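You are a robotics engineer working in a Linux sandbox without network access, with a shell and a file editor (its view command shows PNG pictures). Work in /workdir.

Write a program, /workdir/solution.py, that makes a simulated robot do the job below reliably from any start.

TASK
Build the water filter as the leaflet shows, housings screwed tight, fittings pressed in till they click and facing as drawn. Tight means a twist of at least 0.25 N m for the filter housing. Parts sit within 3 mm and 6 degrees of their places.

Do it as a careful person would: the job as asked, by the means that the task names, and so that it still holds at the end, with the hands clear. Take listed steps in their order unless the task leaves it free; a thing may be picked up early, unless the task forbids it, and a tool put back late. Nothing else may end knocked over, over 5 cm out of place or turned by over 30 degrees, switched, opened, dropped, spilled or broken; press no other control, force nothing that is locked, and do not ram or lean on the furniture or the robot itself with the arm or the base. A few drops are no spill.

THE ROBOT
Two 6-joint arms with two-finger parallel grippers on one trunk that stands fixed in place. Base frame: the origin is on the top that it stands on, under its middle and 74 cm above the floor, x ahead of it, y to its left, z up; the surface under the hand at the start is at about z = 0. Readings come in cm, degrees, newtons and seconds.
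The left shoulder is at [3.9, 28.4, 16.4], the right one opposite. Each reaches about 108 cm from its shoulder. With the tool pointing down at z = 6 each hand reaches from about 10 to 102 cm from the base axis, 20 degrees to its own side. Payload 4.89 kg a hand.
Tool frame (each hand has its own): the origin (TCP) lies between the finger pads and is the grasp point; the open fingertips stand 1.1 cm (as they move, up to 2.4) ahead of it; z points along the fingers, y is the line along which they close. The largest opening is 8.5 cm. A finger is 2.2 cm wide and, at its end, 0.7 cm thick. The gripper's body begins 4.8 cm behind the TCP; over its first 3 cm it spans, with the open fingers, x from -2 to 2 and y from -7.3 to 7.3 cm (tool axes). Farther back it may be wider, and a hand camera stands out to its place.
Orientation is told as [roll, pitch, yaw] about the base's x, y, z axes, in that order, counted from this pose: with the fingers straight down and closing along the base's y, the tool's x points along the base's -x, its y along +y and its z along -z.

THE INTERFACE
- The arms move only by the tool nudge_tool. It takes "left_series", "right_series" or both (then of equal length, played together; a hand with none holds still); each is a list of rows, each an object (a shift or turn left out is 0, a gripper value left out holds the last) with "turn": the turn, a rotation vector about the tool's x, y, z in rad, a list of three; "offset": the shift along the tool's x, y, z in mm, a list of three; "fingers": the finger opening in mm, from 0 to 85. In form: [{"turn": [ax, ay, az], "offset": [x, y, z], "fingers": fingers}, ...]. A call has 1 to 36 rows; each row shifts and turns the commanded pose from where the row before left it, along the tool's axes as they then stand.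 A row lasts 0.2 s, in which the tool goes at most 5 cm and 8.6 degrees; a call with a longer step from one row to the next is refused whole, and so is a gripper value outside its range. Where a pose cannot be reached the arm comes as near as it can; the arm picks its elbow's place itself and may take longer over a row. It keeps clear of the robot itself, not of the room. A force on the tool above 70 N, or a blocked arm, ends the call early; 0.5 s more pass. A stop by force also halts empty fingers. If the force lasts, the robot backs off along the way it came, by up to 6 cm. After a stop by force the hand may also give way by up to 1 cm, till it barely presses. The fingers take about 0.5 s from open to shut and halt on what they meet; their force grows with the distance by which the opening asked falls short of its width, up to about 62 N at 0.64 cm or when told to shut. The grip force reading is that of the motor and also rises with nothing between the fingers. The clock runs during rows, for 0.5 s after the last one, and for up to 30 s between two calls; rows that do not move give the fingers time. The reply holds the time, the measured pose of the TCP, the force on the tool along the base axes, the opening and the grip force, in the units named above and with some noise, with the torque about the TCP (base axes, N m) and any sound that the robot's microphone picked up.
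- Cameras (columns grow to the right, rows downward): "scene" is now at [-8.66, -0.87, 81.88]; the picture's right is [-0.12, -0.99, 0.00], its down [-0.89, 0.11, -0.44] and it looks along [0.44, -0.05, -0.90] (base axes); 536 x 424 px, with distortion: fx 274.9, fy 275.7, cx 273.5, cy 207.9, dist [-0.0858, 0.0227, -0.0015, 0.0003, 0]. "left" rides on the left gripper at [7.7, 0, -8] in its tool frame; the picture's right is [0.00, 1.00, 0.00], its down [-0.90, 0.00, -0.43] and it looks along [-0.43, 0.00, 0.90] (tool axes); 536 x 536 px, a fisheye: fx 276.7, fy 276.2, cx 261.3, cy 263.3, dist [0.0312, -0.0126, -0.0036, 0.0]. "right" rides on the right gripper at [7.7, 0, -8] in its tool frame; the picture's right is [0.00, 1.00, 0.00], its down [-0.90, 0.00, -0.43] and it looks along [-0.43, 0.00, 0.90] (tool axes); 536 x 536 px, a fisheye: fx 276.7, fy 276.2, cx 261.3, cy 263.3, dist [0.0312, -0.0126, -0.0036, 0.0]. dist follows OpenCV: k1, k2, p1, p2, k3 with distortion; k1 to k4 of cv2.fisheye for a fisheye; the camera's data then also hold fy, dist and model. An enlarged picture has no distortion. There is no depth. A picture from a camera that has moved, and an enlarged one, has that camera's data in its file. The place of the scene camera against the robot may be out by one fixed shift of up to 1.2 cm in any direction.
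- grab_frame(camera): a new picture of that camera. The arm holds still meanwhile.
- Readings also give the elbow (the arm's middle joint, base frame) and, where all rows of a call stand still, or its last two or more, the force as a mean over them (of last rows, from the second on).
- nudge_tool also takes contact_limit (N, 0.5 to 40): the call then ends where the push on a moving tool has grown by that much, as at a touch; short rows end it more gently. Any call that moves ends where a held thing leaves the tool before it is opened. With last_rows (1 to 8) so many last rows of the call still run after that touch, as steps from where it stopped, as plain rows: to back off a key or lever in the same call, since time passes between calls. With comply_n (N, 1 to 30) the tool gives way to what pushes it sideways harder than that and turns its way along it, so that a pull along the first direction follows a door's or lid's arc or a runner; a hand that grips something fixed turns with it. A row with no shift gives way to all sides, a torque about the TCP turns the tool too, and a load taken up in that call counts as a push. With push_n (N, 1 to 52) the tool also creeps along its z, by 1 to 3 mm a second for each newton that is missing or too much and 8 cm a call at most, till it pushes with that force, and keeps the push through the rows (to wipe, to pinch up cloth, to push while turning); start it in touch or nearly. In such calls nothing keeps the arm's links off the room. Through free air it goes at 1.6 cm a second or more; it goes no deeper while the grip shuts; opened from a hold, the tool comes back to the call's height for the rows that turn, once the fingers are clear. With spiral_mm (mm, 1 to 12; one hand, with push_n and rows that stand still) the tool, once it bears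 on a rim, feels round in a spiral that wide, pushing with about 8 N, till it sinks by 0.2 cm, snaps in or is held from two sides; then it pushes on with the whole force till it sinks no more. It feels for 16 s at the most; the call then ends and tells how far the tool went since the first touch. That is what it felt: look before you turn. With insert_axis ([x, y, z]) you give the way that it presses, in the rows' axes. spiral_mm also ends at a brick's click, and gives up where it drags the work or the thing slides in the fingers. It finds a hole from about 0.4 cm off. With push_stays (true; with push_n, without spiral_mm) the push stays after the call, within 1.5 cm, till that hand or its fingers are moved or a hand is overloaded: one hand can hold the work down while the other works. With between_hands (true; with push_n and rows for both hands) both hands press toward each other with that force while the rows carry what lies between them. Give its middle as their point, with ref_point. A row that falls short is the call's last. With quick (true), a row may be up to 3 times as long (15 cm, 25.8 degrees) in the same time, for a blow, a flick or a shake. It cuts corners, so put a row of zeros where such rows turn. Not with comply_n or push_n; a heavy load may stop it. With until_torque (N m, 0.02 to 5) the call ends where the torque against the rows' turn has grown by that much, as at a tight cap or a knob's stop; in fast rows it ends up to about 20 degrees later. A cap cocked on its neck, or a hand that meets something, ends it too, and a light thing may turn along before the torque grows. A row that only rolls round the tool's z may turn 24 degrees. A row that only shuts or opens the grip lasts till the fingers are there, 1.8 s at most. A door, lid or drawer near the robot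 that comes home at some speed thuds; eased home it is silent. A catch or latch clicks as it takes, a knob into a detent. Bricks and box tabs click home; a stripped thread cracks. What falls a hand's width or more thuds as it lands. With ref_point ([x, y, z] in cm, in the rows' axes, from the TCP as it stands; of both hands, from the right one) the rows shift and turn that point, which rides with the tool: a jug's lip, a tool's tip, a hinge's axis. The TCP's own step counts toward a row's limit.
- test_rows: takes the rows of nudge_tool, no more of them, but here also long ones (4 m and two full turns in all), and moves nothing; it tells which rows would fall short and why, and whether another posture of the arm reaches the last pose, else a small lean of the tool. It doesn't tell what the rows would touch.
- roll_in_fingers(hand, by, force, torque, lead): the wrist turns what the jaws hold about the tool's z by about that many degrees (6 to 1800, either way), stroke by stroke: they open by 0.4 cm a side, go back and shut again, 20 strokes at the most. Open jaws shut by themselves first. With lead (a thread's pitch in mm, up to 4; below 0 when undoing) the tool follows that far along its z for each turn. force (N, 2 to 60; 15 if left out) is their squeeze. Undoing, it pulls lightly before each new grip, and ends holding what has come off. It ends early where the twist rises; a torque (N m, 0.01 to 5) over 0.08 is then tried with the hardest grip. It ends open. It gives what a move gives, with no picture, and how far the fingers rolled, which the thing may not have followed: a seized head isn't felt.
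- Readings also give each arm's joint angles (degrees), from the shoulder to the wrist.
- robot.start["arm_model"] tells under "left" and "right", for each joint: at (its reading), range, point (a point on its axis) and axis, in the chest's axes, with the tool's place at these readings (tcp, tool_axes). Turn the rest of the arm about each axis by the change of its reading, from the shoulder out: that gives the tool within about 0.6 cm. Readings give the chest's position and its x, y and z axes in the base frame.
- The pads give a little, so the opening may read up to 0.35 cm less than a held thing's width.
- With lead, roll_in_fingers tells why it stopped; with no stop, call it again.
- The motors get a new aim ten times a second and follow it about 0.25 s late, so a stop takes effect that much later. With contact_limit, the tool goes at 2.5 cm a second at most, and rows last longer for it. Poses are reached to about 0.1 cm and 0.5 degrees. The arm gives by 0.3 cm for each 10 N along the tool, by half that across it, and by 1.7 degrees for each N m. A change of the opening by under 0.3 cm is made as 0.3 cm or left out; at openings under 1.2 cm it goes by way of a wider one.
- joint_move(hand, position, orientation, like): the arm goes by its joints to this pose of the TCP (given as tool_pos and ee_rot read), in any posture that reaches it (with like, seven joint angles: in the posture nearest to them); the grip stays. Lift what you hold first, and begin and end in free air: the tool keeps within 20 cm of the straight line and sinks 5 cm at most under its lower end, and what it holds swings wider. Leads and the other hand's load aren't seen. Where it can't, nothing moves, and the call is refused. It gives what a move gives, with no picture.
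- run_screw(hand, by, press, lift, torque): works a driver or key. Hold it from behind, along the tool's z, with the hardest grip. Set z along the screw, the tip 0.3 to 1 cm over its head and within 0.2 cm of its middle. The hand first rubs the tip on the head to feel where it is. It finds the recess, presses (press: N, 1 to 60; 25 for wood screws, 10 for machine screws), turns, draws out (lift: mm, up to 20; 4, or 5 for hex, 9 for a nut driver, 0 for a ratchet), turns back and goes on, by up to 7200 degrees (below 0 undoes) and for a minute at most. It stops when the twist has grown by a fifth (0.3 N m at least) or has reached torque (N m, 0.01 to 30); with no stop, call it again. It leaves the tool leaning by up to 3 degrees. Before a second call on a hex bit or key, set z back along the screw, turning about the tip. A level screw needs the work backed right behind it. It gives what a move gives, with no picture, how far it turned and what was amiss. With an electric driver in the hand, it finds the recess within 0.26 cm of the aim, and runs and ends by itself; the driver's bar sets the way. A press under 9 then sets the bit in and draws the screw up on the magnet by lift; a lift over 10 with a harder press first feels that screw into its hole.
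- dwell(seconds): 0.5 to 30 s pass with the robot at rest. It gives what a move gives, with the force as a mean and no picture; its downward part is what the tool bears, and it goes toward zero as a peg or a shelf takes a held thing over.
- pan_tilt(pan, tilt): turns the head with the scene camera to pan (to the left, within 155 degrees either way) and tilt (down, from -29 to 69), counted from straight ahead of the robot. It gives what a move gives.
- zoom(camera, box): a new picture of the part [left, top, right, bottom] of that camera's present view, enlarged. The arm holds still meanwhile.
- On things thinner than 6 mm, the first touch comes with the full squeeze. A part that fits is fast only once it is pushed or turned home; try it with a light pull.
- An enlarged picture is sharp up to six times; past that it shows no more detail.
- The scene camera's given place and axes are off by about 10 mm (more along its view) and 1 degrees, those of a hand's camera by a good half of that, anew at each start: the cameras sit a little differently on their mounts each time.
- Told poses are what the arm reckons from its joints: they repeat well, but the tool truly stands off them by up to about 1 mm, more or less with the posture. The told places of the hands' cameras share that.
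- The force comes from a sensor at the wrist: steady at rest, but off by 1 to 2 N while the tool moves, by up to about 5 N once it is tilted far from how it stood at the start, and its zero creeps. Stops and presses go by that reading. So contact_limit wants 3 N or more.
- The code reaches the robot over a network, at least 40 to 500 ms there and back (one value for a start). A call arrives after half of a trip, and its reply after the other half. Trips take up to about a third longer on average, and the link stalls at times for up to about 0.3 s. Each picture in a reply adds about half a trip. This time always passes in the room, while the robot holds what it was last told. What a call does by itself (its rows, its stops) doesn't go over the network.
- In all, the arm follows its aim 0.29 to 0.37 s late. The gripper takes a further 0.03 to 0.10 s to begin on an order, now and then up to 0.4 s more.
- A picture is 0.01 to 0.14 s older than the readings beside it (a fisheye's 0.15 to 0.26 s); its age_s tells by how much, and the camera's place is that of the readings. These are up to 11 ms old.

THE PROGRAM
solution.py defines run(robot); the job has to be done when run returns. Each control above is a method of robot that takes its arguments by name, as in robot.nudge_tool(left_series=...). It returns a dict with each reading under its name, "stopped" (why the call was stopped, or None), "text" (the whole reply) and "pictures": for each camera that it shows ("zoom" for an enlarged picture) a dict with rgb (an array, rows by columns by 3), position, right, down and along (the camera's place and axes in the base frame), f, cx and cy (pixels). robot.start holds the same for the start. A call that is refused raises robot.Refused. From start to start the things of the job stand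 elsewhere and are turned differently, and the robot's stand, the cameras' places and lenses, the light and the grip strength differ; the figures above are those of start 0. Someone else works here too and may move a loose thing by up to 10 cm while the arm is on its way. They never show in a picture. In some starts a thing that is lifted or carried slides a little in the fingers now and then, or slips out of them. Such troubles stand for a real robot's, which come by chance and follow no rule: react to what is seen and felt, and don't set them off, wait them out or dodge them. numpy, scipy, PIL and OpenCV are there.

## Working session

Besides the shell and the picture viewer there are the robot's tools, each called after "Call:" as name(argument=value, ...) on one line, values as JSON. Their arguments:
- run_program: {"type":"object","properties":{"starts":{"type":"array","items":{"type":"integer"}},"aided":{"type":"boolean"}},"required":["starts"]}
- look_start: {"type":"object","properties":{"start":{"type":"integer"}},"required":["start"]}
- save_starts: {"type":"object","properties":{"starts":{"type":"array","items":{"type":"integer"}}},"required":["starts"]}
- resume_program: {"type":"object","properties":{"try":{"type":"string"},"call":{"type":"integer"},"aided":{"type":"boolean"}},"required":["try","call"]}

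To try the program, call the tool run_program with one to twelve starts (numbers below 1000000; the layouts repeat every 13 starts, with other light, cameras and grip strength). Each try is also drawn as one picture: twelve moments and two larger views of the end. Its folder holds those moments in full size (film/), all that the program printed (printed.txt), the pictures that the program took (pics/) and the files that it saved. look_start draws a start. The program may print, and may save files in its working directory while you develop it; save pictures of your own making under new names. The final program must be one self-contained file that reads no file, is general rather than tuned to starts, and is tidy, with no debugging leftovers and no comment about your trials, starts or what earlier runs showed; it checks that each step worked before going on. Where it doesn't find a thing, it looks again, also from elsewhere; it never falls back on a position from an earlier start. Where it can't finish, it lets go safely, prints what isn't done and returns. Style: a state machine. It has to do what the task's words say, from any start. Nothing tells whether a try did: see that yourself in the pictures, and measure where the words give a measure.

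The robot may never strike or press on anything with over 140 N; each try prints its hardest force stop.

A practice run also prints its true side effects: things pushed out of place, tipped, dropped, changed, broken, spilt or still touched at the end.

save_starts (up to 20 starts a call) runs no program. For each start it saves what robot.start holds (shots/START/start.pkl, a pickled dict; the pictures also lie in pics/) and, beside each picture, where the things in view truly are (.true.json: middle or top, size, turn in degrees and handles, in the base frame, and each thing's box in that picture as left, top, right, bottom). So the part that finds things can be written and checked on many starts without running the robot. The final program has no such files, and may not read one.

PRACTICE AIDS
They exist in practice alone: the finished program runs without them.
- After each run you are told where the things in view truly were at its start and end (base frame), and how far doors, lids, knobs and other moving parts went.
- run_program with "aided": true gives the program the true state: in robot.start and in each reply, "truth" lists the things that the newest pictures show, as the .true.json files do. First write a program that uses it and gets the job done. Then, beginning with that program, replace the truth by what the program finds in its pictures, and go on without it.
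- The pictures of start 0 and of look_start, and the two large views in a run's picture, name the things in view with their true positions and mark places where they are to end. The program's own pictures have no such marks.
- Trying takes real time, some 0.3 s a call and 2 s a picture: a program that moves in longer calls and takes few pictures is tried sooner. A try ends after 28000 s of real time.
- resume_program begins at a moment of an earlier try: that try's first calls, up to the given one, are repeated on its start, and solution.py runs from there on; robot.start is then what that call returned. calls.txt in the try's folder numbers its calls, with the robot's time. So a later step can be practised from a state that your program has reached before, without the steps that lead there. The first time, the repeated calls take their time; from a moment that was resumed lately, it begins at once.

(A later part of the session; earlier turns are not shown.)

View /workdir/v/a.png

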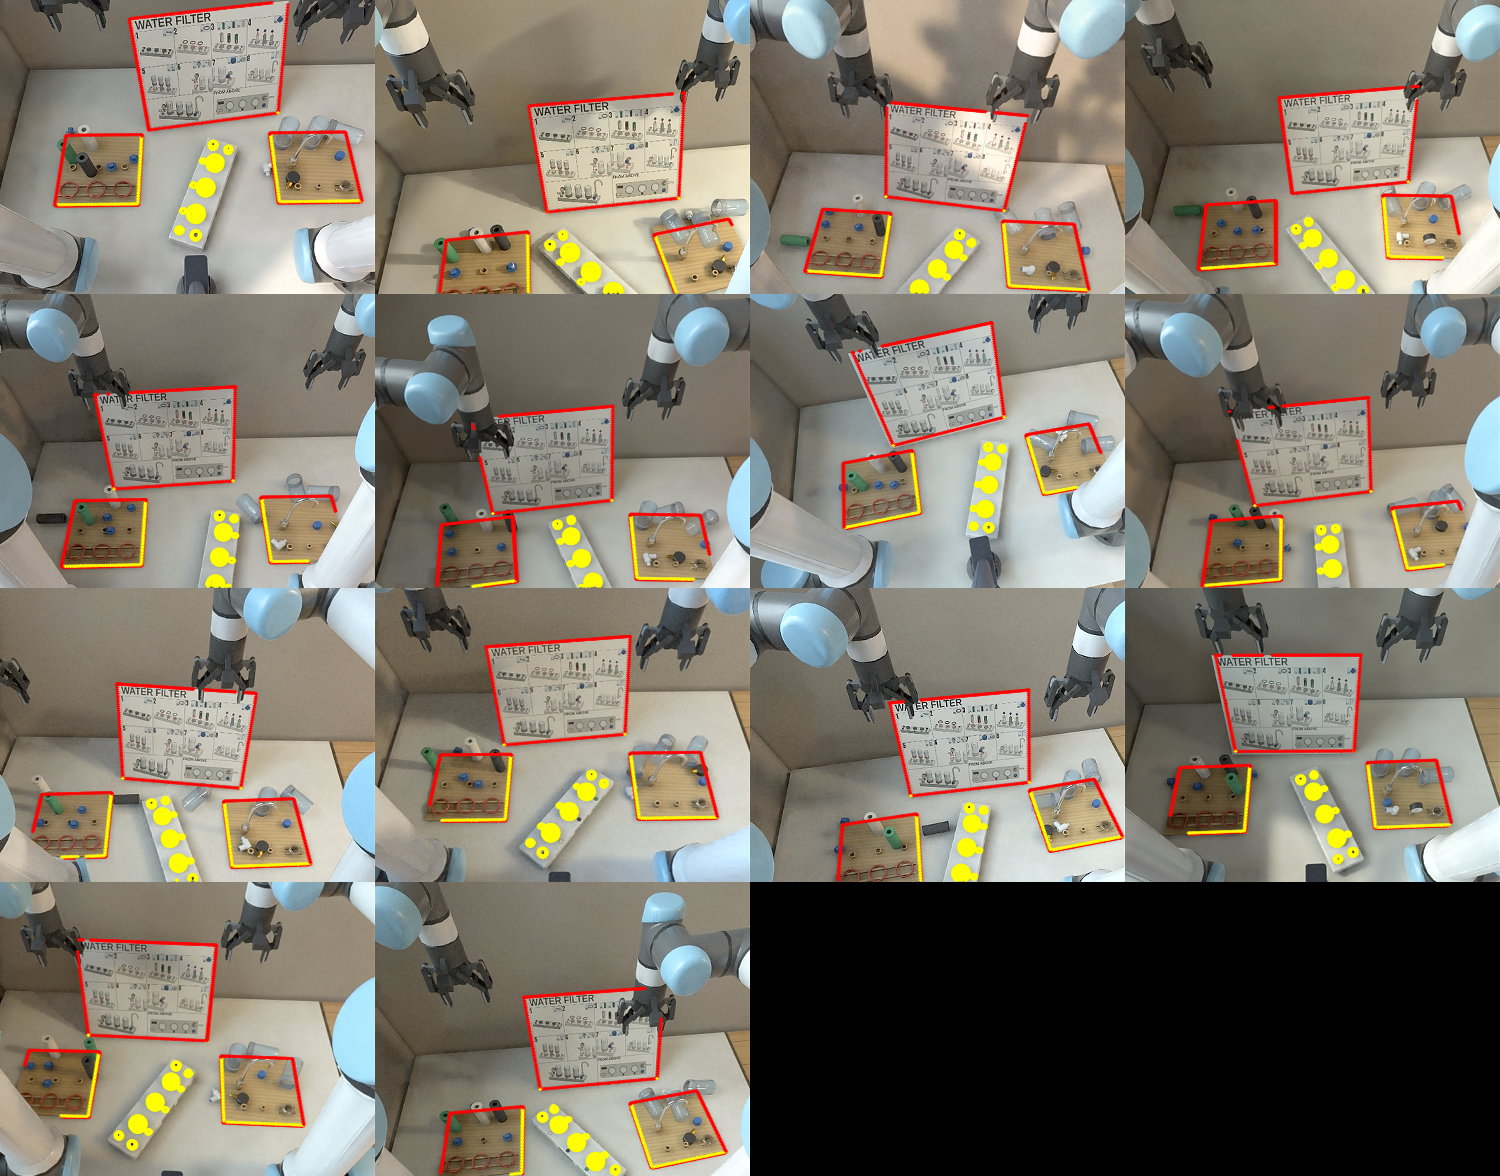

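```bash
cd /workdir && ls && cat build.sh && wc -l src/*.py && cat src/00_head.py src/10_geometry.py
```

```text
__pycache__
build.sh
cal11.pkl
cal12.npy
cal12.pkl
exp
f1.py
m7.py
m7b.py
m7c.py
m7d.py
m7e.py
m7f.py
m7g.py
m7h.py
m7i.py
meas1.py
meas2.py
mk.sh
mont.py
ov.py
pics
pv.py
rect.py
runs
selfc.py
shots
solution.py
src
start0
sv.py
t1.py
t2.py
t3.py
tt.py
v
#!/bin/bash
cd /workdir; cat src/*.py "$@" > solution.py; python3 -m py_compile solution.py
   13 src/00_head.py
  231 src/10_geometry.py
   56 src/20_parts.py
  308 src/30_vision.py
  251 src/40_arm.py
  146 src/50_motion.py
 1005 total
"""Builds the water filter of the leaflet.

Lengths are in cm, angles in degrees, forces in N. A pose is a 4 x 4 matrix in the robot's base
frame. Every part has its own frame: z points up as it sits in the finished filter, and the origin
is at its foot.
"""
import itertools

import cv2
import numpy as np
from scipy import ndimage
from scipy.spatial.transform import Rotation

# ------------------------------------------------------------------------------------- geometry

X, Y, Z = np.eye(3)


def unit(v):
    v = np.asarray(v, float)
    return v / np.maximum(np.linalg.norm(v, axis=-1, keepdims=True), 1e-9)


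def turn(axis, degrees):
    return cv2.Rodrigues(unit(axis) * np.radians(degrees))[0]


def turn_vector(R):
    """The rotation vector of R, in degrees."""
    return np.degrees(Rotation.from_matrix(R).as_rotvec())


def angle(a, b):
    return np.degrees(np.arccos(np.clip(unit(a) @ unit(b), -1, 1)))


def angle_about(axis, a, b):
    """The turn about a unit axis that takes a to b."""
    return np.degrees(np.arctan2(np.cross(a, b) @ axis, a @ b - (a @ axis) * (b @ axis)))


def swing(a, b):
    """The smallest rotation that takes direction a to direction b."""
    axis = np.cross(a, b)
    return turn(axis if np.linalg.norm(axis) > 1e-9 else across(a), angle(a, b))


def across(a):
    return unit(np.cross(a, X if abs(unit(a)[0]) < 0.7 else Y))


def wrap(degrees):
    return (degrees + 180) % 360 - 180


def pose(position=(0, 0, 0), R=None):
    T = np.eye(4)
    T[:3, 3] = position
    if R is not None:
        T[:3, :3] = R
    return T


def flat_pose(x, y, yaw, z=0.0):
    return pose((x, y, z), turn(Z, yaw))


def inverse(T):
    return pose(-T[:3, :3].T @ T[:3, 3], T[:3, :3].T)


def carry(T, points):
    return np.asarray(points, float) @ T[:3, :3].T + T[:3, 3]


def shifted(T, shift):
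    return pose(T[:3, 3] + shift, T[:3, :3])


def pivoted(T, R, point):
    return pose(point + R @ (T[:3, 3] - point), R @ T[:3, :3])


def twisted(T, twist, point):
    """T shifted by twist[:3] and turned about the point by twist[3:] (radians)."""
    return shifted(pivoted(T, cv2.Rodrigues(np.array(twist[3:]))[0], point), twist[:3])


def tube(start, end, radius, end_radius=None, bore=0.0, edges=True):
    """A cylinder, cone or pipe. Without edges only its sides show as lines in a picture."""
    return np.r_[start, end, radius, radius if end_radius is None else end_radius, bore, edges]


def lathe(profile, at=(0, 0, 0), axis=Z, bore=0.0):
    """The tubes of a turned body, from its (height, radius) corners."""
    at, axis = np.array(at, float), np.array(axis, float)
    return [tube(at + axis * z0, at + axis * z1, r0, r1, bore)
            for (z0, r0), (z1, r1) in zip(profile, profile[1:]) if z1 > z0]


def box(low, high):
    return np.r_[np.minimum(low, high), np.maximum(low, high)]


class Shape:
    """A rigid body made of tubes and boxes, with printed circles (centre, normal, radius) and lines."""

    def __init__(self, tubes=(), boxes=(), circles=(), lines=(), box_edges=False, step=0.25):
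        tubes = np.reshape(tubes, (-1, 10))
        self.boxes = np.reshape(boxes, (-1, 6))
        self.start, self.axis = tubes[:, :3], unit(tubes[:, 3:6] - tubes[:, :3])
        self.length = np.linalg.norm(tubes[:, 3:6] - tubes[:, :3], axis=1)
        self.radii, self.bore, self.step = tubes[:, 6:8], tubes[:, 8], step
        self.circles, self.lines = list(circles), list(lines)
        for row, axis in zip(tubes[tubes[:, 9] > 0], self.axis[tubes[:, 9] > 0]):
            self.circles += [(centre, axis, r) for centre, outer in ((row[:3], row[6]), (row[3:6], row[7]))
                             for r in (outer, row[8]) if r > 0]
        if box_edges:
            for low_high in self.boxes:
                corners = np.array(list(itertools.product(*low_high.reshape(2, 3).T)))
                self.lines += [(corners[i], corners[i | bit]) for i in range(8) for bit in (1, 2, 4)
                               if not i & bit]
        reach = self.radii.max(axis=1)[:, None] * np.sqrt(np.clip(1 - self.axis ** 2, 0, 1))
        hull = np.vstack([end + side * reach for end in (tubes[:, :3], tubes[:, 3:6]) for side in (-1, 1)]
                         + [self.boxes.reshape(-1, 3), np.reshape(self.lines, (-1, 3))])
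        self.centre, self.extent = (hull.min(axis=0) + hull.max(axis=0)) / 2, np.ptp(hull, axis=0) / 2
        self.size = np.linalg.norm(self.extent)
        self._creases = self._skin = self._core = None

    def creases(self):
        """Points on the fixed lines of the shape, and the lines' directions there."""
        if self._creases is None:
            found = [np.zeros((0, 6))]
            for centre, axis, radius in self.circles:
                a = np.linspace(0, 2 * np.pi, max(14, int(6.3 * radius / self.step)), endpoint=False)[:, None]
                out = np.cos(a) * across(axis) + np.sin(a) * np.cross(axis, across(axis))
                found.append(np.c_[centre + radius * out, np.cross(axis, out)])
            for a, b in np.reshape(self.lines, (-1, 2, 3)):
                n = max(2, int(np.linalg.norm(b - a) / self.step))
                found.append(np.c_[a + (np.arange(n)[:, None] + 0.5) / n * (b - a), np.tile(unit(b - a), (n, 1))])
            found = np.vstack(found)
            self._creases = found[np.sort(np.unique(found[:, :3].round(3) + 0.0, axis=0, return_index=True)[1])]
        return self._creases

    def contour(self, eye):
        """The points of all lines that may show from the eye, and the lines' directions."""
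        found = [self.creases()]
        for start, axis, length, (r0, r1) in zip(self.start, self.axis, self.length, self.radii):
            sight = eye - start
            height, out = sight @ axis, sight - (sight @ axis) * axis
            cos = (r0 + (r1 - r0) * height / length) / max(np.linalg.norm(out), 1e-6)
            n = int(round(length / self.step))
            if abs(cos) < 0.98 and n:
                part = (np.arange(n)[:, None] + 0.5) / n
                for side in (-1, 1):
                    rim = cos * unit(out) + side * np.sqrt(1 - cos * cos) * np.cross(axis, unit(out))
                    line = axis * length + (r1 - r0) * rim
                    found.append(np.c_[start + r0 * rim + part * line, np.tile(unit(line), (n, 1))])
        found = np.vstack(found)
        return found[:, :3], found[:, 3:]

    def first_hit(self, eye, points, slim=0.0):
        """Where the rays from the eye first meet the shape: 1 is at the point, inf is nowhere."""
        ray = points - eye
        hit = np.full(len(points), np.inf)
        if len(self.start):
            sight = eye - self.start
            height, climb = (sight * self.axis).sum(axis=1), ray @ self.axis.T
            climb = np.where(np.abs(climb) < 1e-9, 1e-9, climb)
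            a = np.maximum((ray * ray).sum(axis=1)[:, None] - climb ** 2, 1e-9)
            middle = (climb * height - ray @ sight.T) / a
            miss = (sight * sight).sum(axis=1) - height ** 2 - a * middle ** 2
            outer = np.sqrt(np.maximum((self.radii.min(axis=1) - slim) ** 2 - miss, 0) / a)
            inner = np.sqrt(np.maximum(((self.bore + slim) * (self.bore > 0)) ** 2 - miss, 0) / a)
            t0, t1 = (slim - height) / climb, (self.length - slim - height) / climb
            enter = np.maximum(middle - outer, np.minimum(t0, t1))
            leave = np.minimum(middle + outer, np.maximum(t0, t1))
            enter = np.where(np.abs(enter - middle) < inner, middle + inner, enter)
            hit = np.where((enter < leave) & (enter > 0), enter, np.inf).min(axis=1)
        if len(self.boxes):
            ray = np.where(np.abs(ray) < 1e-9, 1e-9, ray)[:, None]
            t0, t1 = (self.boxes[:, :3] + slim - eye) / ray, (self.boxes[:, 3:] - slim - eye) / ray
            enter, leave = np.minimum(t0, t1).max(axis=2), np.maximum(t0, t1).min(axis=2)
            hit = np.minimum(hit, np.where((enter < leave) & (enter > 0), enter, np.inf).min(axis=1))
        return hit

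    def distance(self, points):
        """The signed distance of points from the shape."""
        best = np.full(len(points), np.inf)
        if len(self.start):
            height = points @ self.axis.T - (self.start * self.axis).sum(axis=1)
            square = ((points * points).sum(axis=1)[:, None] - 2 * points @ self.start.T
                      + (self.start * self.start).sum(axis=1))
            off = np.sqrt(np.maximum(square - height ** 2, 0))
            radius = self.radii[:, 0] + np.diff(self.radii)[:, 0] * np.clip(height / self.length, 0, 1)
            side = np.maximum(off - radius, np.where(self.bore > 0, self.bore, -np.inf) - off)
            end = np.abs(height - self.length / 2) - self.length / 2
            best = (np.hypot(np.maximum(side, 0), np.maximum(end, 0))
                    + np.minimum(np.maximum(side, end), 0)).min(axis=1)
        for low_high in self.boxes:
            out = np.maximum(low_high[:3] - points, points - low_high[3:])
            best = np.minimum(best, np.linalg.norm(np.maximum(out, 0), axis=1) + np.minimum(out.max(axis=1), 0))
        return best

    def skin(self):
        """Points spread over the outside of the tubes, as balls of no size."""
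        if self._skin is None:
            found = []
            for start, axis, length, (r0, r1) in zip(self.start, self.axis, self.length, self.radii):
                a = np.linspace(0, 2 * np.pi, max(8, int(9 * max(r0, r1))), endpoint=False)[:, None]
                out = np.cos(a) * across(axis) + np.sin(a) * np.cross(axis, across(axis))
                found += [start + axis * length * part + (r0 + (r1 - r0) * part) * out
                          for part in np.linspace(0, 1, 2 + int(length / 1.2))]
            self._skin = np.pad(np.unique(np.vstack(found).round(3) + 0.0, axis=0), ((0, 0), (0, 1)))
        return self._skin

    def core(self):
        """Two dozen points spread through the bulk of the shape."""
        if self._core is None:
            points = self.centre + self.extent * np.random.default_rng(0).uniform(-1, 1, (3000, 3))
            depth = -self.distance(points)
            self._core = points[depth > 0.4 * depth.max()][:24]
        return self._core


def gaps(balls, bodies, cap=4.0, table=True):
    """How far each ball (x, y, z, radius) keeps from the table and from the bodies (shape, pose)."""
    flat = balls.reshape(-1, 4)
    best = np.minimum(flat[:, 2] - flat[:, 3] if table else np.full(len(flat), cap), cap)
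    for shape, T in bodies:
        local = carry(inverse(T), flat[:, :3])
        near = np.flatnonzero((np.abs(local - shape.centre) - shape.extent).max(axis=1) - flat[:, 3] < best)
        if len(near):
            best[near] = np.minimum(best[near], shape.distance(local[near]) - flat[near, 3])
    return best.reshape(balls.shape[:-1])


def posed(balls, poses):
    """The balls at each of the poses."""
    poses = np.asarray(poses)
    centres = balls[:, :3] @ poses[:, :3, :3].transpose(0, 2, 1) + poses[:, None, :3, 3]
    return np.concatenate([centres, np.broadcast_to(balls[:, 3:], centres.shape[:2] + (1,))], axis=2)
```

```bash
cd /workdir && cat src/20_parts.py src/30_vision.py
```

```text
# ---------------------------------------------------------------------------------------- parts

SLAB_TOP, BOSS_TOP, SOCKET_TOP, BOARD_TOP = 3.2, 5.0, 4.6, 1.0
STAGES = {'white': -8.5, 'black': 0.0, 'green': 8.5}
PORTS = {'elbow': (-14.3, -2.4), 'gauge': (-14.3, 2.4), 'knob': (14.3, -2.7), 'spout': (14.3, 2.0)}


def base_shape():
    tubes, circles = [], []
    for x in STAGES.values():
        tubes += lathe([(SLAB_TOP, 2.2), (BOSS_TOP, 2.2)], (x, 0, 0), bore=1.825)
        tubes += lathe([(SLAB_TOP, 0.625), (4.53, 0.625), (4.65, 0.505)], (x, 0, 0))
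        circles.append((np.array([x, -3.7, 3.25]), Z, 0.714))
    for port, outer, bore in (('elbow', 1.0, 0.575), ('gauge', 0.85, 0.425), ('spout', 1.1, 0.675)):
        tubes += lathe([(SLAB_TOP, outer), (SOCKET_TOP - 0.08, outer)], PORTS[port] + (0,), bore=bore)
        tubes.append(tube(PORTS[port] + (SOCKET_TOP - 0.08,), PORTS[port] + (SOCKET_TOP,), outer))
    tubes += lathe([(SLAB_TOP, 0.9), (3.84, 0.9), (3.84, 0.4), (4.95, 0.4), (5.05, 0.3)], PORTS['knob'] + (0,))
    return Shape(tubes, [box((-17, -4.8, 0), (17, 4.8, SLAB_TOP))], circles)


def board_shape(holders, rail_middle, rail_gap, rail_length):
    x, y = rail_middle
    rails = [box((x + side * rail_gap - 0.28, y - rail_length, BOARD_TOP), (x + side * rail_gap + 0.28, y + rail_length, 1.8))
             for side in (-1, 1)]
    return Shape([tube((x, y, BOARD_TOP), (x, y, top), r, bore=bore) for x, y, top, r, bore in holders],
                 [box((-12, -12, 0), (12, 12, BOARD_TOP))] + rails, box_edges=True, step=0.4)


def spout_shape():
    bend = np.radians(np.arange(0, 181, 20))
    way = [(0, 0, 4.6)] + [(3 - 3 * np.cos(a), 0, 13.55 + 3 * np.sin(a)) for a in bend] + [(6, 0, 12.1)]
    return Shape(lathe([(0, 0.55), (0.1, 0.65), (1.6, 0.65), (1.6, 1.0), (3.6, 1.0), (4.6, 0.5)])
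                 + [tube(a, b, 0.5, edges=False) for a, b in zip(way, way[1:])], circles=[(np.array(way[-1]), Z, 0.5)])


BASE = base_shape()
SLAB = Shape(boxes=BASE.boxes, box_edges=True, circles=BASE.circles, step=0.5)
BOARD = Shape(boxes=[box((-12, -12, 0), (12, 12, BOARD_TOP))], box_edges=True, step=0.5)
LEAFLET = Shape(boxes=[box((0, -21.25, 0), (0.3, 21.25, 30.1))], box_edges=True, step=0.6)
BOARDS = {'left': board_shape([(-0.2, y, 2.0, 1.0, 0.65) for y in (-7.8, 0, 7.8)], (-7.8, 0), 1.5, 11.1),
          'right': board_shape([(-7.8, 6, 2.6, 0.95, 0.575), (-7.8, 0, 2.6, 0.78, 0.425), (-0.5, 7.2, 3.6, 1.4, 1.05)],
                               (-7.8, -7.4), 0.95, 2.4)}
GASKET = Shape(lathe([(0, 2.68), (0.5, 2.68)], bore=2.25), step=0.2)
CARTRIDGE = Shape(lathe([(0, 1.65), (8.5, 1.65)], bore=0.675), step=0.2)
PLUG = Shape(lathe([(0, 0.52), (0.1, 0.62), (0.8, 0.62), (0.8, 1.49), (1.1, 1.49), (1.1, 0.79), (2.3, 0.79)]), step=0.12)
HOUSING = Shape(lathe([(0, 2.63), (1.9, 2.63)], bore=2.25) + lathe([(1.9, 2.63), (9.5, 2.63), (10, 2.15)]))
ELBOW = Shape(lathe([(0, 0.47), (0.08, 0.55), (1.2, 0.55), (1.2, 1.0), (3.9, 1.0), (4.2, 0.7)])
              + [tube((0.7, 0, 3.03), (2.8, 0, 3.03), 0.79, edges=False), tube((2.8, 0, 3.03), (3.08, 0, 3.03), 0.6)],
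              circles=[(np.array([2.8, 0, 3.03]), X, 0.79)], step=0.15)
GAUGE = Shape(lathe([(0, 0.38), (1.2, 0.38)]) + [tube((0, 0, 1.2), (0, 0, 2.4), 0.66, edges=False),
                                                 tube((-0.85, 0, 4.2), (0.85, 0, 4.2), 1.89)], step=0.15)
KNOB = Shape(lathe([(0, 1.22), (1.85, 1.22), (2.0, 1.1)]), circles=[(np.zeros(3), Z, 0.45)], step=0.13)
COLLAR = Shape(lathe([(0, 1.65), (0.95, 1.65)], bore=1.14), step=0.15)
SPOUT = spout_shape()


# --------------------------------------------------------------------------------------- vision

EDGE_STRENGTH, UNKNOWN = 0.06, 0.3
PAINTS = {  # from the logarithms of red / green, blue / green and green, against the camera's white
    'red': lambda r, b, g: (r - 0.35) / 0.2,
    'blue': lambda r, b, g: (b - r - 0.35) / 0.25,
    'green': lambda r, b, g: np.minimum(-r - 0.15, -b + 0.05) / 0.15,
    'black': lambda r, b, g: np.minimum((-g - 0.6) / 0.3, (0.45 - np.abs(b - r)) / 0.15),
    'white': lambda r, b, g: np.minimum((g + 1.0) / 0.4, (0.4 - np.abs(b - r)) / 0.2),
    'plain': lambda r, b, g: (0.4 - np.abs(b - r)) / 0.2,
    'clear': lambda r, b, g: np.minimum((b - r + 0.15) / 0.2, (0.7 - b + r) / 0.2),
    'wood': lambda r, b, g: (r - b - 0.2) / 0.15,
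    'any': lambda r, b, g: np.ones_like(g),
}


class Camera:
    """What has been learnt about one camera: how it sits off its told place, and its white."""

    def __init__(self, name, lens):
        self.name, self.lens = name, lens
        self.fix = np.eye(4)
        self.white = np.maximum(np.percentile(lens['rgb'].reshape(-1, 3), 85, axis=0), 20.0)

    def box_around(self, told, point, width):
        """The part of the full picture that shows a ball of that width around the point."""
        lens = self.lens
        centre = carry(inverse(told @ self.fix), point)
        a = np.linspace(0, 2 * np.pi, 12, endpoint=False)[:, None]
        rim = centre + width / 2 * (np.cos(a) * across(centre) + np.sin(a) * np.cross(unit(centre), across(centre)))
        off = np.linalg.norm(rim[:, :2], axis=1)
        theta = np.minimum(np.arctan2(off, rim[:, 2]), 1.0)
        r = theta if lens['model'] == 'fisheye' else np.tan(theta)
        r = r * (1 + lens['dist'][0] * r ** 2 + lens['dist'][1] * r ** 4)
        pixels = unit(rim[:, :2]) * r[:, None] * (lens['f'], lens['fy']) + (lens['cx'], lens['cy'])
        middle, half = (pixels.min(axis=0) + pixels.max(axis=0)) / 2, max(np.ptp(pixels, axis=0).max() / 2, 45)
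        limit = np.array(lens['rgb'].shape[1::-1])
        half = np.minimum(half, limit / 2)
        middle = np.clip(middle, half, limit - half)
        return [int(v) for v in np.r_[middle - half, middle + half]]


def told_pose(picture):
    axes = np.array([picture['right'], picture['down'], picture['along']]).T
    return pose(picture['position'], Rotation.from_matrix(axes).as_matrix())


class View:
    """An enlarged picture, with the pieces of the robot (shape, pose) that may stand in it."""

    def __init__(self, camera, picture, robot_pieces=()):
        self.camera, self.robot_pieces = camera, list(robot_pieces)
        self.told, self.rgb = told_pose(picture), picture['rgb']
        self.f, self.middle = picture['f'], np.array([picture['cx'], picture['cy']])
        self.limit = np.array(self.rgb.shape[1::-1]) - 1
        self.tones = cv2.GaussianBlur(np.log(self.rgb.astype(np.float32) + 16), (0, 0), 0.9)
        self.cache = {}

    @property
    def T(self):
        return self.told @ self.camera.fix

    @property
    def eye(self):
        return self.T[:3, 3]

    def project(self, points):
        local = carry(inverse(self.T), points)
        return local[..., :2] / np.maximum(local[..., 2:], 0.1) * self.f + self.middle

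    def on_plane(self, pixels, height):
        """The points at that height which show at the pixels."""
        flat = (np.asarray(pixels, float) - self.middle) / self.f
        ray = np.concatenate([flat, np.ones(flat.shape[:-1] + (1,))], axis=-1) @ self.T[:3, :3].T
        return self.eye + ray * (height - self.eye[2]) / np.minimum(ray[..., 2:], -1e-3)

    def inside(self, pixels, border=3):
        return ((pixels > border) & (pixels < self.limit - border)).all(axis=-1)

    def hidden(self, points, others=()):
        """Which points lie behind the robot or behind one of the other bodies (shape, pose)."""
        behind = np.zeros(len(points), bool)
        for shape, T in list(others) + self.robot_pieces:
            back = inverse(T)
            behind |= shape.first_hit(carry(back, self.eye), carry(back, points), -0.05) < 0.999
        return behind

    def edge_planes(self, blur):
        """For each of eight directions, how near each pixel is to a clear edge that runs that way."""
        key = round(blur, 1)
        if key not in self.cache:
            gx, gy = (cv2.Sobel(self.tones, cv2.CV_32F, k, 1 - k) / 4 for k in (1, 0))
            xx, yy, xy = (np.sum(a * b, axis=2) for a, b in ((gx, gx), (gy, gy), (gx, gy)))
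            way, strength = 0.5 * np.arctan2(2 * xy, xx - yy), np.sqrt(np.hypot(xx - yy, 2 * xy))
            grid, step = self.pixels(), np.dstack([np.cos(way), np.sin(way)])
            ridge = (strength >= sample(strength, grid + step)) & (strength >= sample(strength, grid - step))
            clear = ridge * strength ** 2 / (strength ** 2 + (1.5 * EDGE_STRENGTH) ** 2)
            planes = []
            for k in range(8):
                plane = (clear * np.exp(-(np.sin(way - k * np.pi / 8) / 0.4) ** 4)).astype(np.float32)
                for axis in (0, 1):
                    plane = np.max([np.roll(plane, d, axis) * np.float32(np.exp(-0.5 * (d / key) ** 2))
                                    for d in range(-int(2 * key), int(2 * key) + 1)], axis=0)
                planes.append(self.masked(plane))
            self.cache[key] = np.array(planes)
        return self.cache[key]

    def paint_plane(self, paint):
        """How well each pixel fits a paint."""
        if paint not in self.cache:
            red, green, blue = np.moveaxis(self.tones - np.log(self.camera.white + 16), 2, 0)
            fits = np.clip(PAINTS[paint](red - green, blue - green, green), 0, 1)
            self.cache[paint] = self.masked(fits.astype(np.float32))
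        return self.cache[paint]

    def pixels(self):
        return np.dstack(np.meshgrid(*(np.arange(n + 1, dtype=np.float32) for n in self.limit)))

    def masked(self, plane):
        """The plane with a frame round it; the frame and whatever the robot covers tell nothing."""
        if 'robot' not in self.cache:
            coarse = self.pixels()[4::8, 4::8]
            covered = self.hidden(self.on_plane(coarse, 0).reshape(-1, 3)).reshape(coarse.shape[:2])
            self.cache['robot'] = cv2.resize(np.uint8(covered), plane.shape[::-1]) > 0
        return np.pad(np.where(self.cache['robot'], np.float32(UNKNOWN), plane), 1, constant_values=UNKNOWN)

    def indices(self, places, offsets):
        """Where each offset from each place shows, as indices into a framed plane."""
        places = carry(inverse(self.T), places).astype(np.float32)[:, None]
        offsets = (offsets @ self.T[:3, :3]).astype(np.float32)
        scale = np.float32(self.f) / np.maximum(places[..., 2] + offsets[:, 2], np.float32(1))
        column, row = (np.clip((places[..., k] + offsets[:, k]) * scale + np.float32(self.middle[k] + 1.5),
                               0, int(self.limit[k]) + 2).astype(np.int32) for k in (0, 1))
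        return row * int(self.limit[0] + 3) + column


def sample(image, pixels):
    pixels = np.asarray(pixels, np.float32)
    return cv2.remap(image, pixels[..., 0], pixels[..., 1], cv2.INTER_LINEAR, borderMode=cv2.BORDER_REPLICATE)


class Outline:
    """The lines of a shape that show in a view, as points in the shape's frame.

    side is 1 or -1 where a line parts the shape from what lies behind it (the sign tells on which
    side the shape is), and 0 on inner lines."""

    def __init__(self, view, shape, T, others=()):
        self.view = view
        eye = carry(inverse(T), view.eye)
        points, along = shape.contour(eye)
        normal = np.cross(along, unit(points - eye))
        keep = (np.linalg.norm(normal, axis=1) > 0.15) & view.inside(view.project(carry(T, points)))
        keep[keep] = shape.first_hit(eye, points[keep], 0.025) > 1
        self.expected = max(keep.sum(), 1)
        keep[keep] = ~view.hidden(carry(T, points[keep]), others)
        self.points, self.along = points[keep], along[keep]
        nudge = 0.16 * unit(normal[keep])
        self.side = (np.isfinite(shape.first_hit(eye, self.points - nudge)).astype(int)
                     - np.isfinite(shape.first_hit(eye, self.points + nudge)))

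    def match(self, T, reach, tint=None):
        """Looks across each line for the nearest clear edge, about `reach` far.

        With a tint (weights of red, green and blue), an outer line only takes an edge at which the
        tint is higher on the shape's side. Returns the points, the directions in which they have
        to move, how far, and how clear the edge was."""
        view, points = self.view, carry(T, self.points)
        if not len(points):
            return points, points, np.zeros(0), np.zeros(0)
        normal = unit(np.cross(self.along @ T[:3, :3].T, points - view.eye))
        pixels = view.project(points)
        forward = unit(view.project(points + 0.01 * self.along @ T[:3, :3].T) - pixels)
        stride = (view.project(points + 0.01 * normal) - pixels) / 0.01
        sideways = forward[:, ::-1] * (1, -1)
        scale = (stride * sideways).sum(axis=1)
        sideways, scale = sideways * np.sign(scale)[:, None], np.abs(scale)
        spread = np.maximum(reach * scale, 1.2)[:, None]
        half = int(min(2.5 * spread.max(), 70)) + 3
        steps = np.arange(-half, half + 1.0)
        line = pixels[:, None] + sideways[:, None] * steps[:, None]
        tones = sum(sample(view.tones, line + shift * forward[:, None]) for shift in (-1.7, 0, 1.7)) / 3
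        rise = tones[:, 2:] - tones[:, :-2]
        strength = np.linalg.norm(rise, axis=2)
        peak = (strength[:, 1:-1] >= strength[:, 2:]) & (strength[:, 1:-1] > strength[:, :-2])
        clear = peak * strength[:, 1:-1] ** 2 / (strength[:, 1:-1] ** 2 + EDGE_STRENGTH ** 2)
        if tint is not None:
            agrees = -self.side[:, None] * (rise[:, 1:-1] @ unit(tint)) / (strength[:, 1:-1] + 1e-6)
            clear = clear * np.where(self.side[:, None] == 0, 1, np.clip(0.4 + 2.5 * agrees, 0.1, 1))
        rows = np.arange(len(points))
        best = (clear * np.exp(-0.5 * (steps[2:-2] / spread) ** 2)).argmax(axis=1)
        before, here, after = (strength[rows, best + k] for k in range(3))
        offset = steps[2:-2][best] + np.clip((after - before) / np.maximum(4 * here - 2 * (before + after), 1e-6), -1, 1)
        weight = clear[rows, best] * np.exp(-0.5 * (offset / (1.5 * spread[:, 0])) ** 2)
        return points, normal, offset / scale, weight


def robust_solve(lever, miss, weight, reach, stiffness, drift):
    """The step that best moves edge points by `miss`, against springs that hold the unknowns at home."""
    step = np.zeros(lever.shape[1])
    for width in (2.0, 1.0, 0.6):
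        w = weight / (1 + ((miss - lever @ step) / (width * reach)) ** 2) / max(reach, 0.08) ** 2
        step = np.linalg.solve(lever.T @ (w[:, None] * lever) + np.diag(stiffness),
                               lever.T @ (w * miss) - stiffness * drift)
    return step


def fit(shape, T, views, reaches, slack, others=(), tint=None, axes=None):
    """Moves a shape until its lines lie on the edges of the views.

    slack tells how far it may be off: three shifts and three turns, along the given axes."""
    axes = np.eye(3) if axes is None else axes
    stiffness = 4 / (np.array(slack, float) * np.repeat([1, np.pi / 180], 3) + 1e-6) ** 2
    drift = np.zeros(6)
    for reach in reaches:
        outlines = [Outline(view, shape, T, others) for view in views]
        for _ in range(2):
            points, normal, miss, weight = map(np.concatenate, zip(*(o.match(T, reach, tint) for o in outlines)))
            centre = carry(T, shape.centre)
            lever = np.c_[normal @ axes, np.cross(points - centre, normal) @ axes]
            step = robust_solve(lever, miss, weight, reach, stiffness, drift)
            drift += step
            T = twisted(T, np.r_[axes @ step[:3], axes @ step[3:]], centre)
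    return T


def agreement(shape, T, views, others=(), tint=None, reach=0.05):
    """The share of a shape's visible lines that lie on edges, and the share that is visible."""
    outlines = [Outline(view, shape, T, others) for view in views]
    weight = np.concatenate([o.match(T, reach, tint)[3] for o in outlines])
    worth = np.concatenate([np.where(o.side == 0, 0.5, 1) for o in outlines])
    return weight @ worth / (worth.sum() + 5), len(weight) / sum(o.expected for o in outlines)


def painted(shape, T, views, paint, others=()):
    """The share of a shape's visible bulk that has the paint."""
    points, found = carry(T, shape.core()), []
    for view in views:
        seen = points[view.inside(view.project(points)) & ~view.hidden(points, others)]
        found.append(view.paint_plane(paint).ravel()[view.indices(seen, np.zeros((1, 3)))].ravel())
    found = np.concatenate(found)
    return (found.sum() + UNKNOWN) / (len(found) + 1)


def search(shape, paint, attitudes, places, views, tolerance, count):
    """The poses, among all attitudes at all places, at which the views look most like the shape."""
    edges, paints = np.zeros((2, len(attitudes), len(places)), np.float32)
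    side = 0.4 * np.linalg.norm(views[0].eye - places.mean(axis=0))
    block = np.unique((places[:, :2] - places[:, :2].min(axis=0)) // side, axis=0, return_inverse=True)[1].ravel()
    for view in views:
        planes = view.edge_planes(max(tolerance * view.f / np.linalg.norm(view.eye - places.mean(axis=0)), 1.5))
        for chosen in (np.flatnonzero(block == k) for k in range(block.max() + 1)):
            middle = places[chosen].mean(axis=0)
            for k, A in enumerate(attitudes):
                eye = carry(inverse(A), view.eye - middle)
                points, along = shape.contour(eye)
                some = np.unique(np.linspace(0, len(points) - 1, 110).astype(int))
                some = some[shape.first_hit(eye, points[some], 0.025) > 1]
                points, along = carry(A, points[some]), along[some] @ A[:3, :3].T
                run = view.project(middle + points + 0.1 * along) - view.project(middle + points)
                way = np.round(np.arctan2(run[:, 0], -run[:, 1]) * 8 / np.pi).astype(np.int32) % 8
                edges[k, chosen] += planes.ravel()[view.indices(places[chosen], points) + way * planes[0].size].mean(axis=1)
                if paint != 'any':
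                    paints[k, chosen] += view.paint_plane(paint).ravel()[
                        view.indices(places[chosen], carry(A, shape.core()))].mean(axis=1)
    scores, found = (edges * (0.3 * len(views) + paints)).ravel(), []
    for index in np.argsort(-scores)[:400 * count]:
        k, place = divmod(index, len(places))
        T = shifted(attitudes[k], places[place])
        probe = carry(T, shape.centre + np.vstack([np.diag(shape.extent), -np.diag(shape.extent)]))
        if all(np.abs(probe - old).max() > 4 * tolerance for old, _ in found):
            found.append((probe, T))
            if len(found) == count:
                break
    return [T for _, T in found]


def grid(low, high, step, height=0.0):
    x, y = np.meshgrid(*(np.arange(a, b + 1e-6, step) for a, b in zip(low, high)))
    return np.c_[x.ravel(), y.ravel(), np.full(x.size, height)]


def calibrate(camera, base, views, marks, reaches, others=()):
    """Finds how a hand's camera sits on its mount, together with the pose of the filter base.

    marks are (view, shape, pose) of lines whose place is known: those of the finger pads."""
    stiffness = 4 / np.r_[2, 2, 0.1, [1.0] * 3, [0.02] * 3] ** 2
    drift = np.zeros(9)
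    for reach in reaches:
        outlines = [(Outline(view, BASE, base, others), None) for view in views]
        outlines += [(Outline(view, shape, T), T) for view, shape, T in marks]
        for _ in range(2):
            levers, misses, weights = [], [], []
            for outline, known in outlines:
                points, normal, miss, weight = outline.match(base if known is None else known, reach)
                axes, eye = outline.view.T[:3, :3], outline.view.eye
                on_base = np.c_[normal[:, :2], np.cross(points - base[:3, 3], normal)[:, 2]] * (known is None)
                levers.append(np.c_[on_base, -normal @ axes, -np.cross(points - eye, normal) @ axes])
                misses.append(miss)
                weights.append(weight)
            step = robust_solve(np.vstack(levers), np.concatenate(misses), np.concatenate(weights), reach,
                                stiffness, drift)
            drift += step
            base = twisted(base, np.r_[step[:2], 0, 0, 0, step[2]], base[:3, 3])
            camera.fix = camera.fix @ twisted(np.eye(4), step[3:], np.zeros(3))
    return base
```

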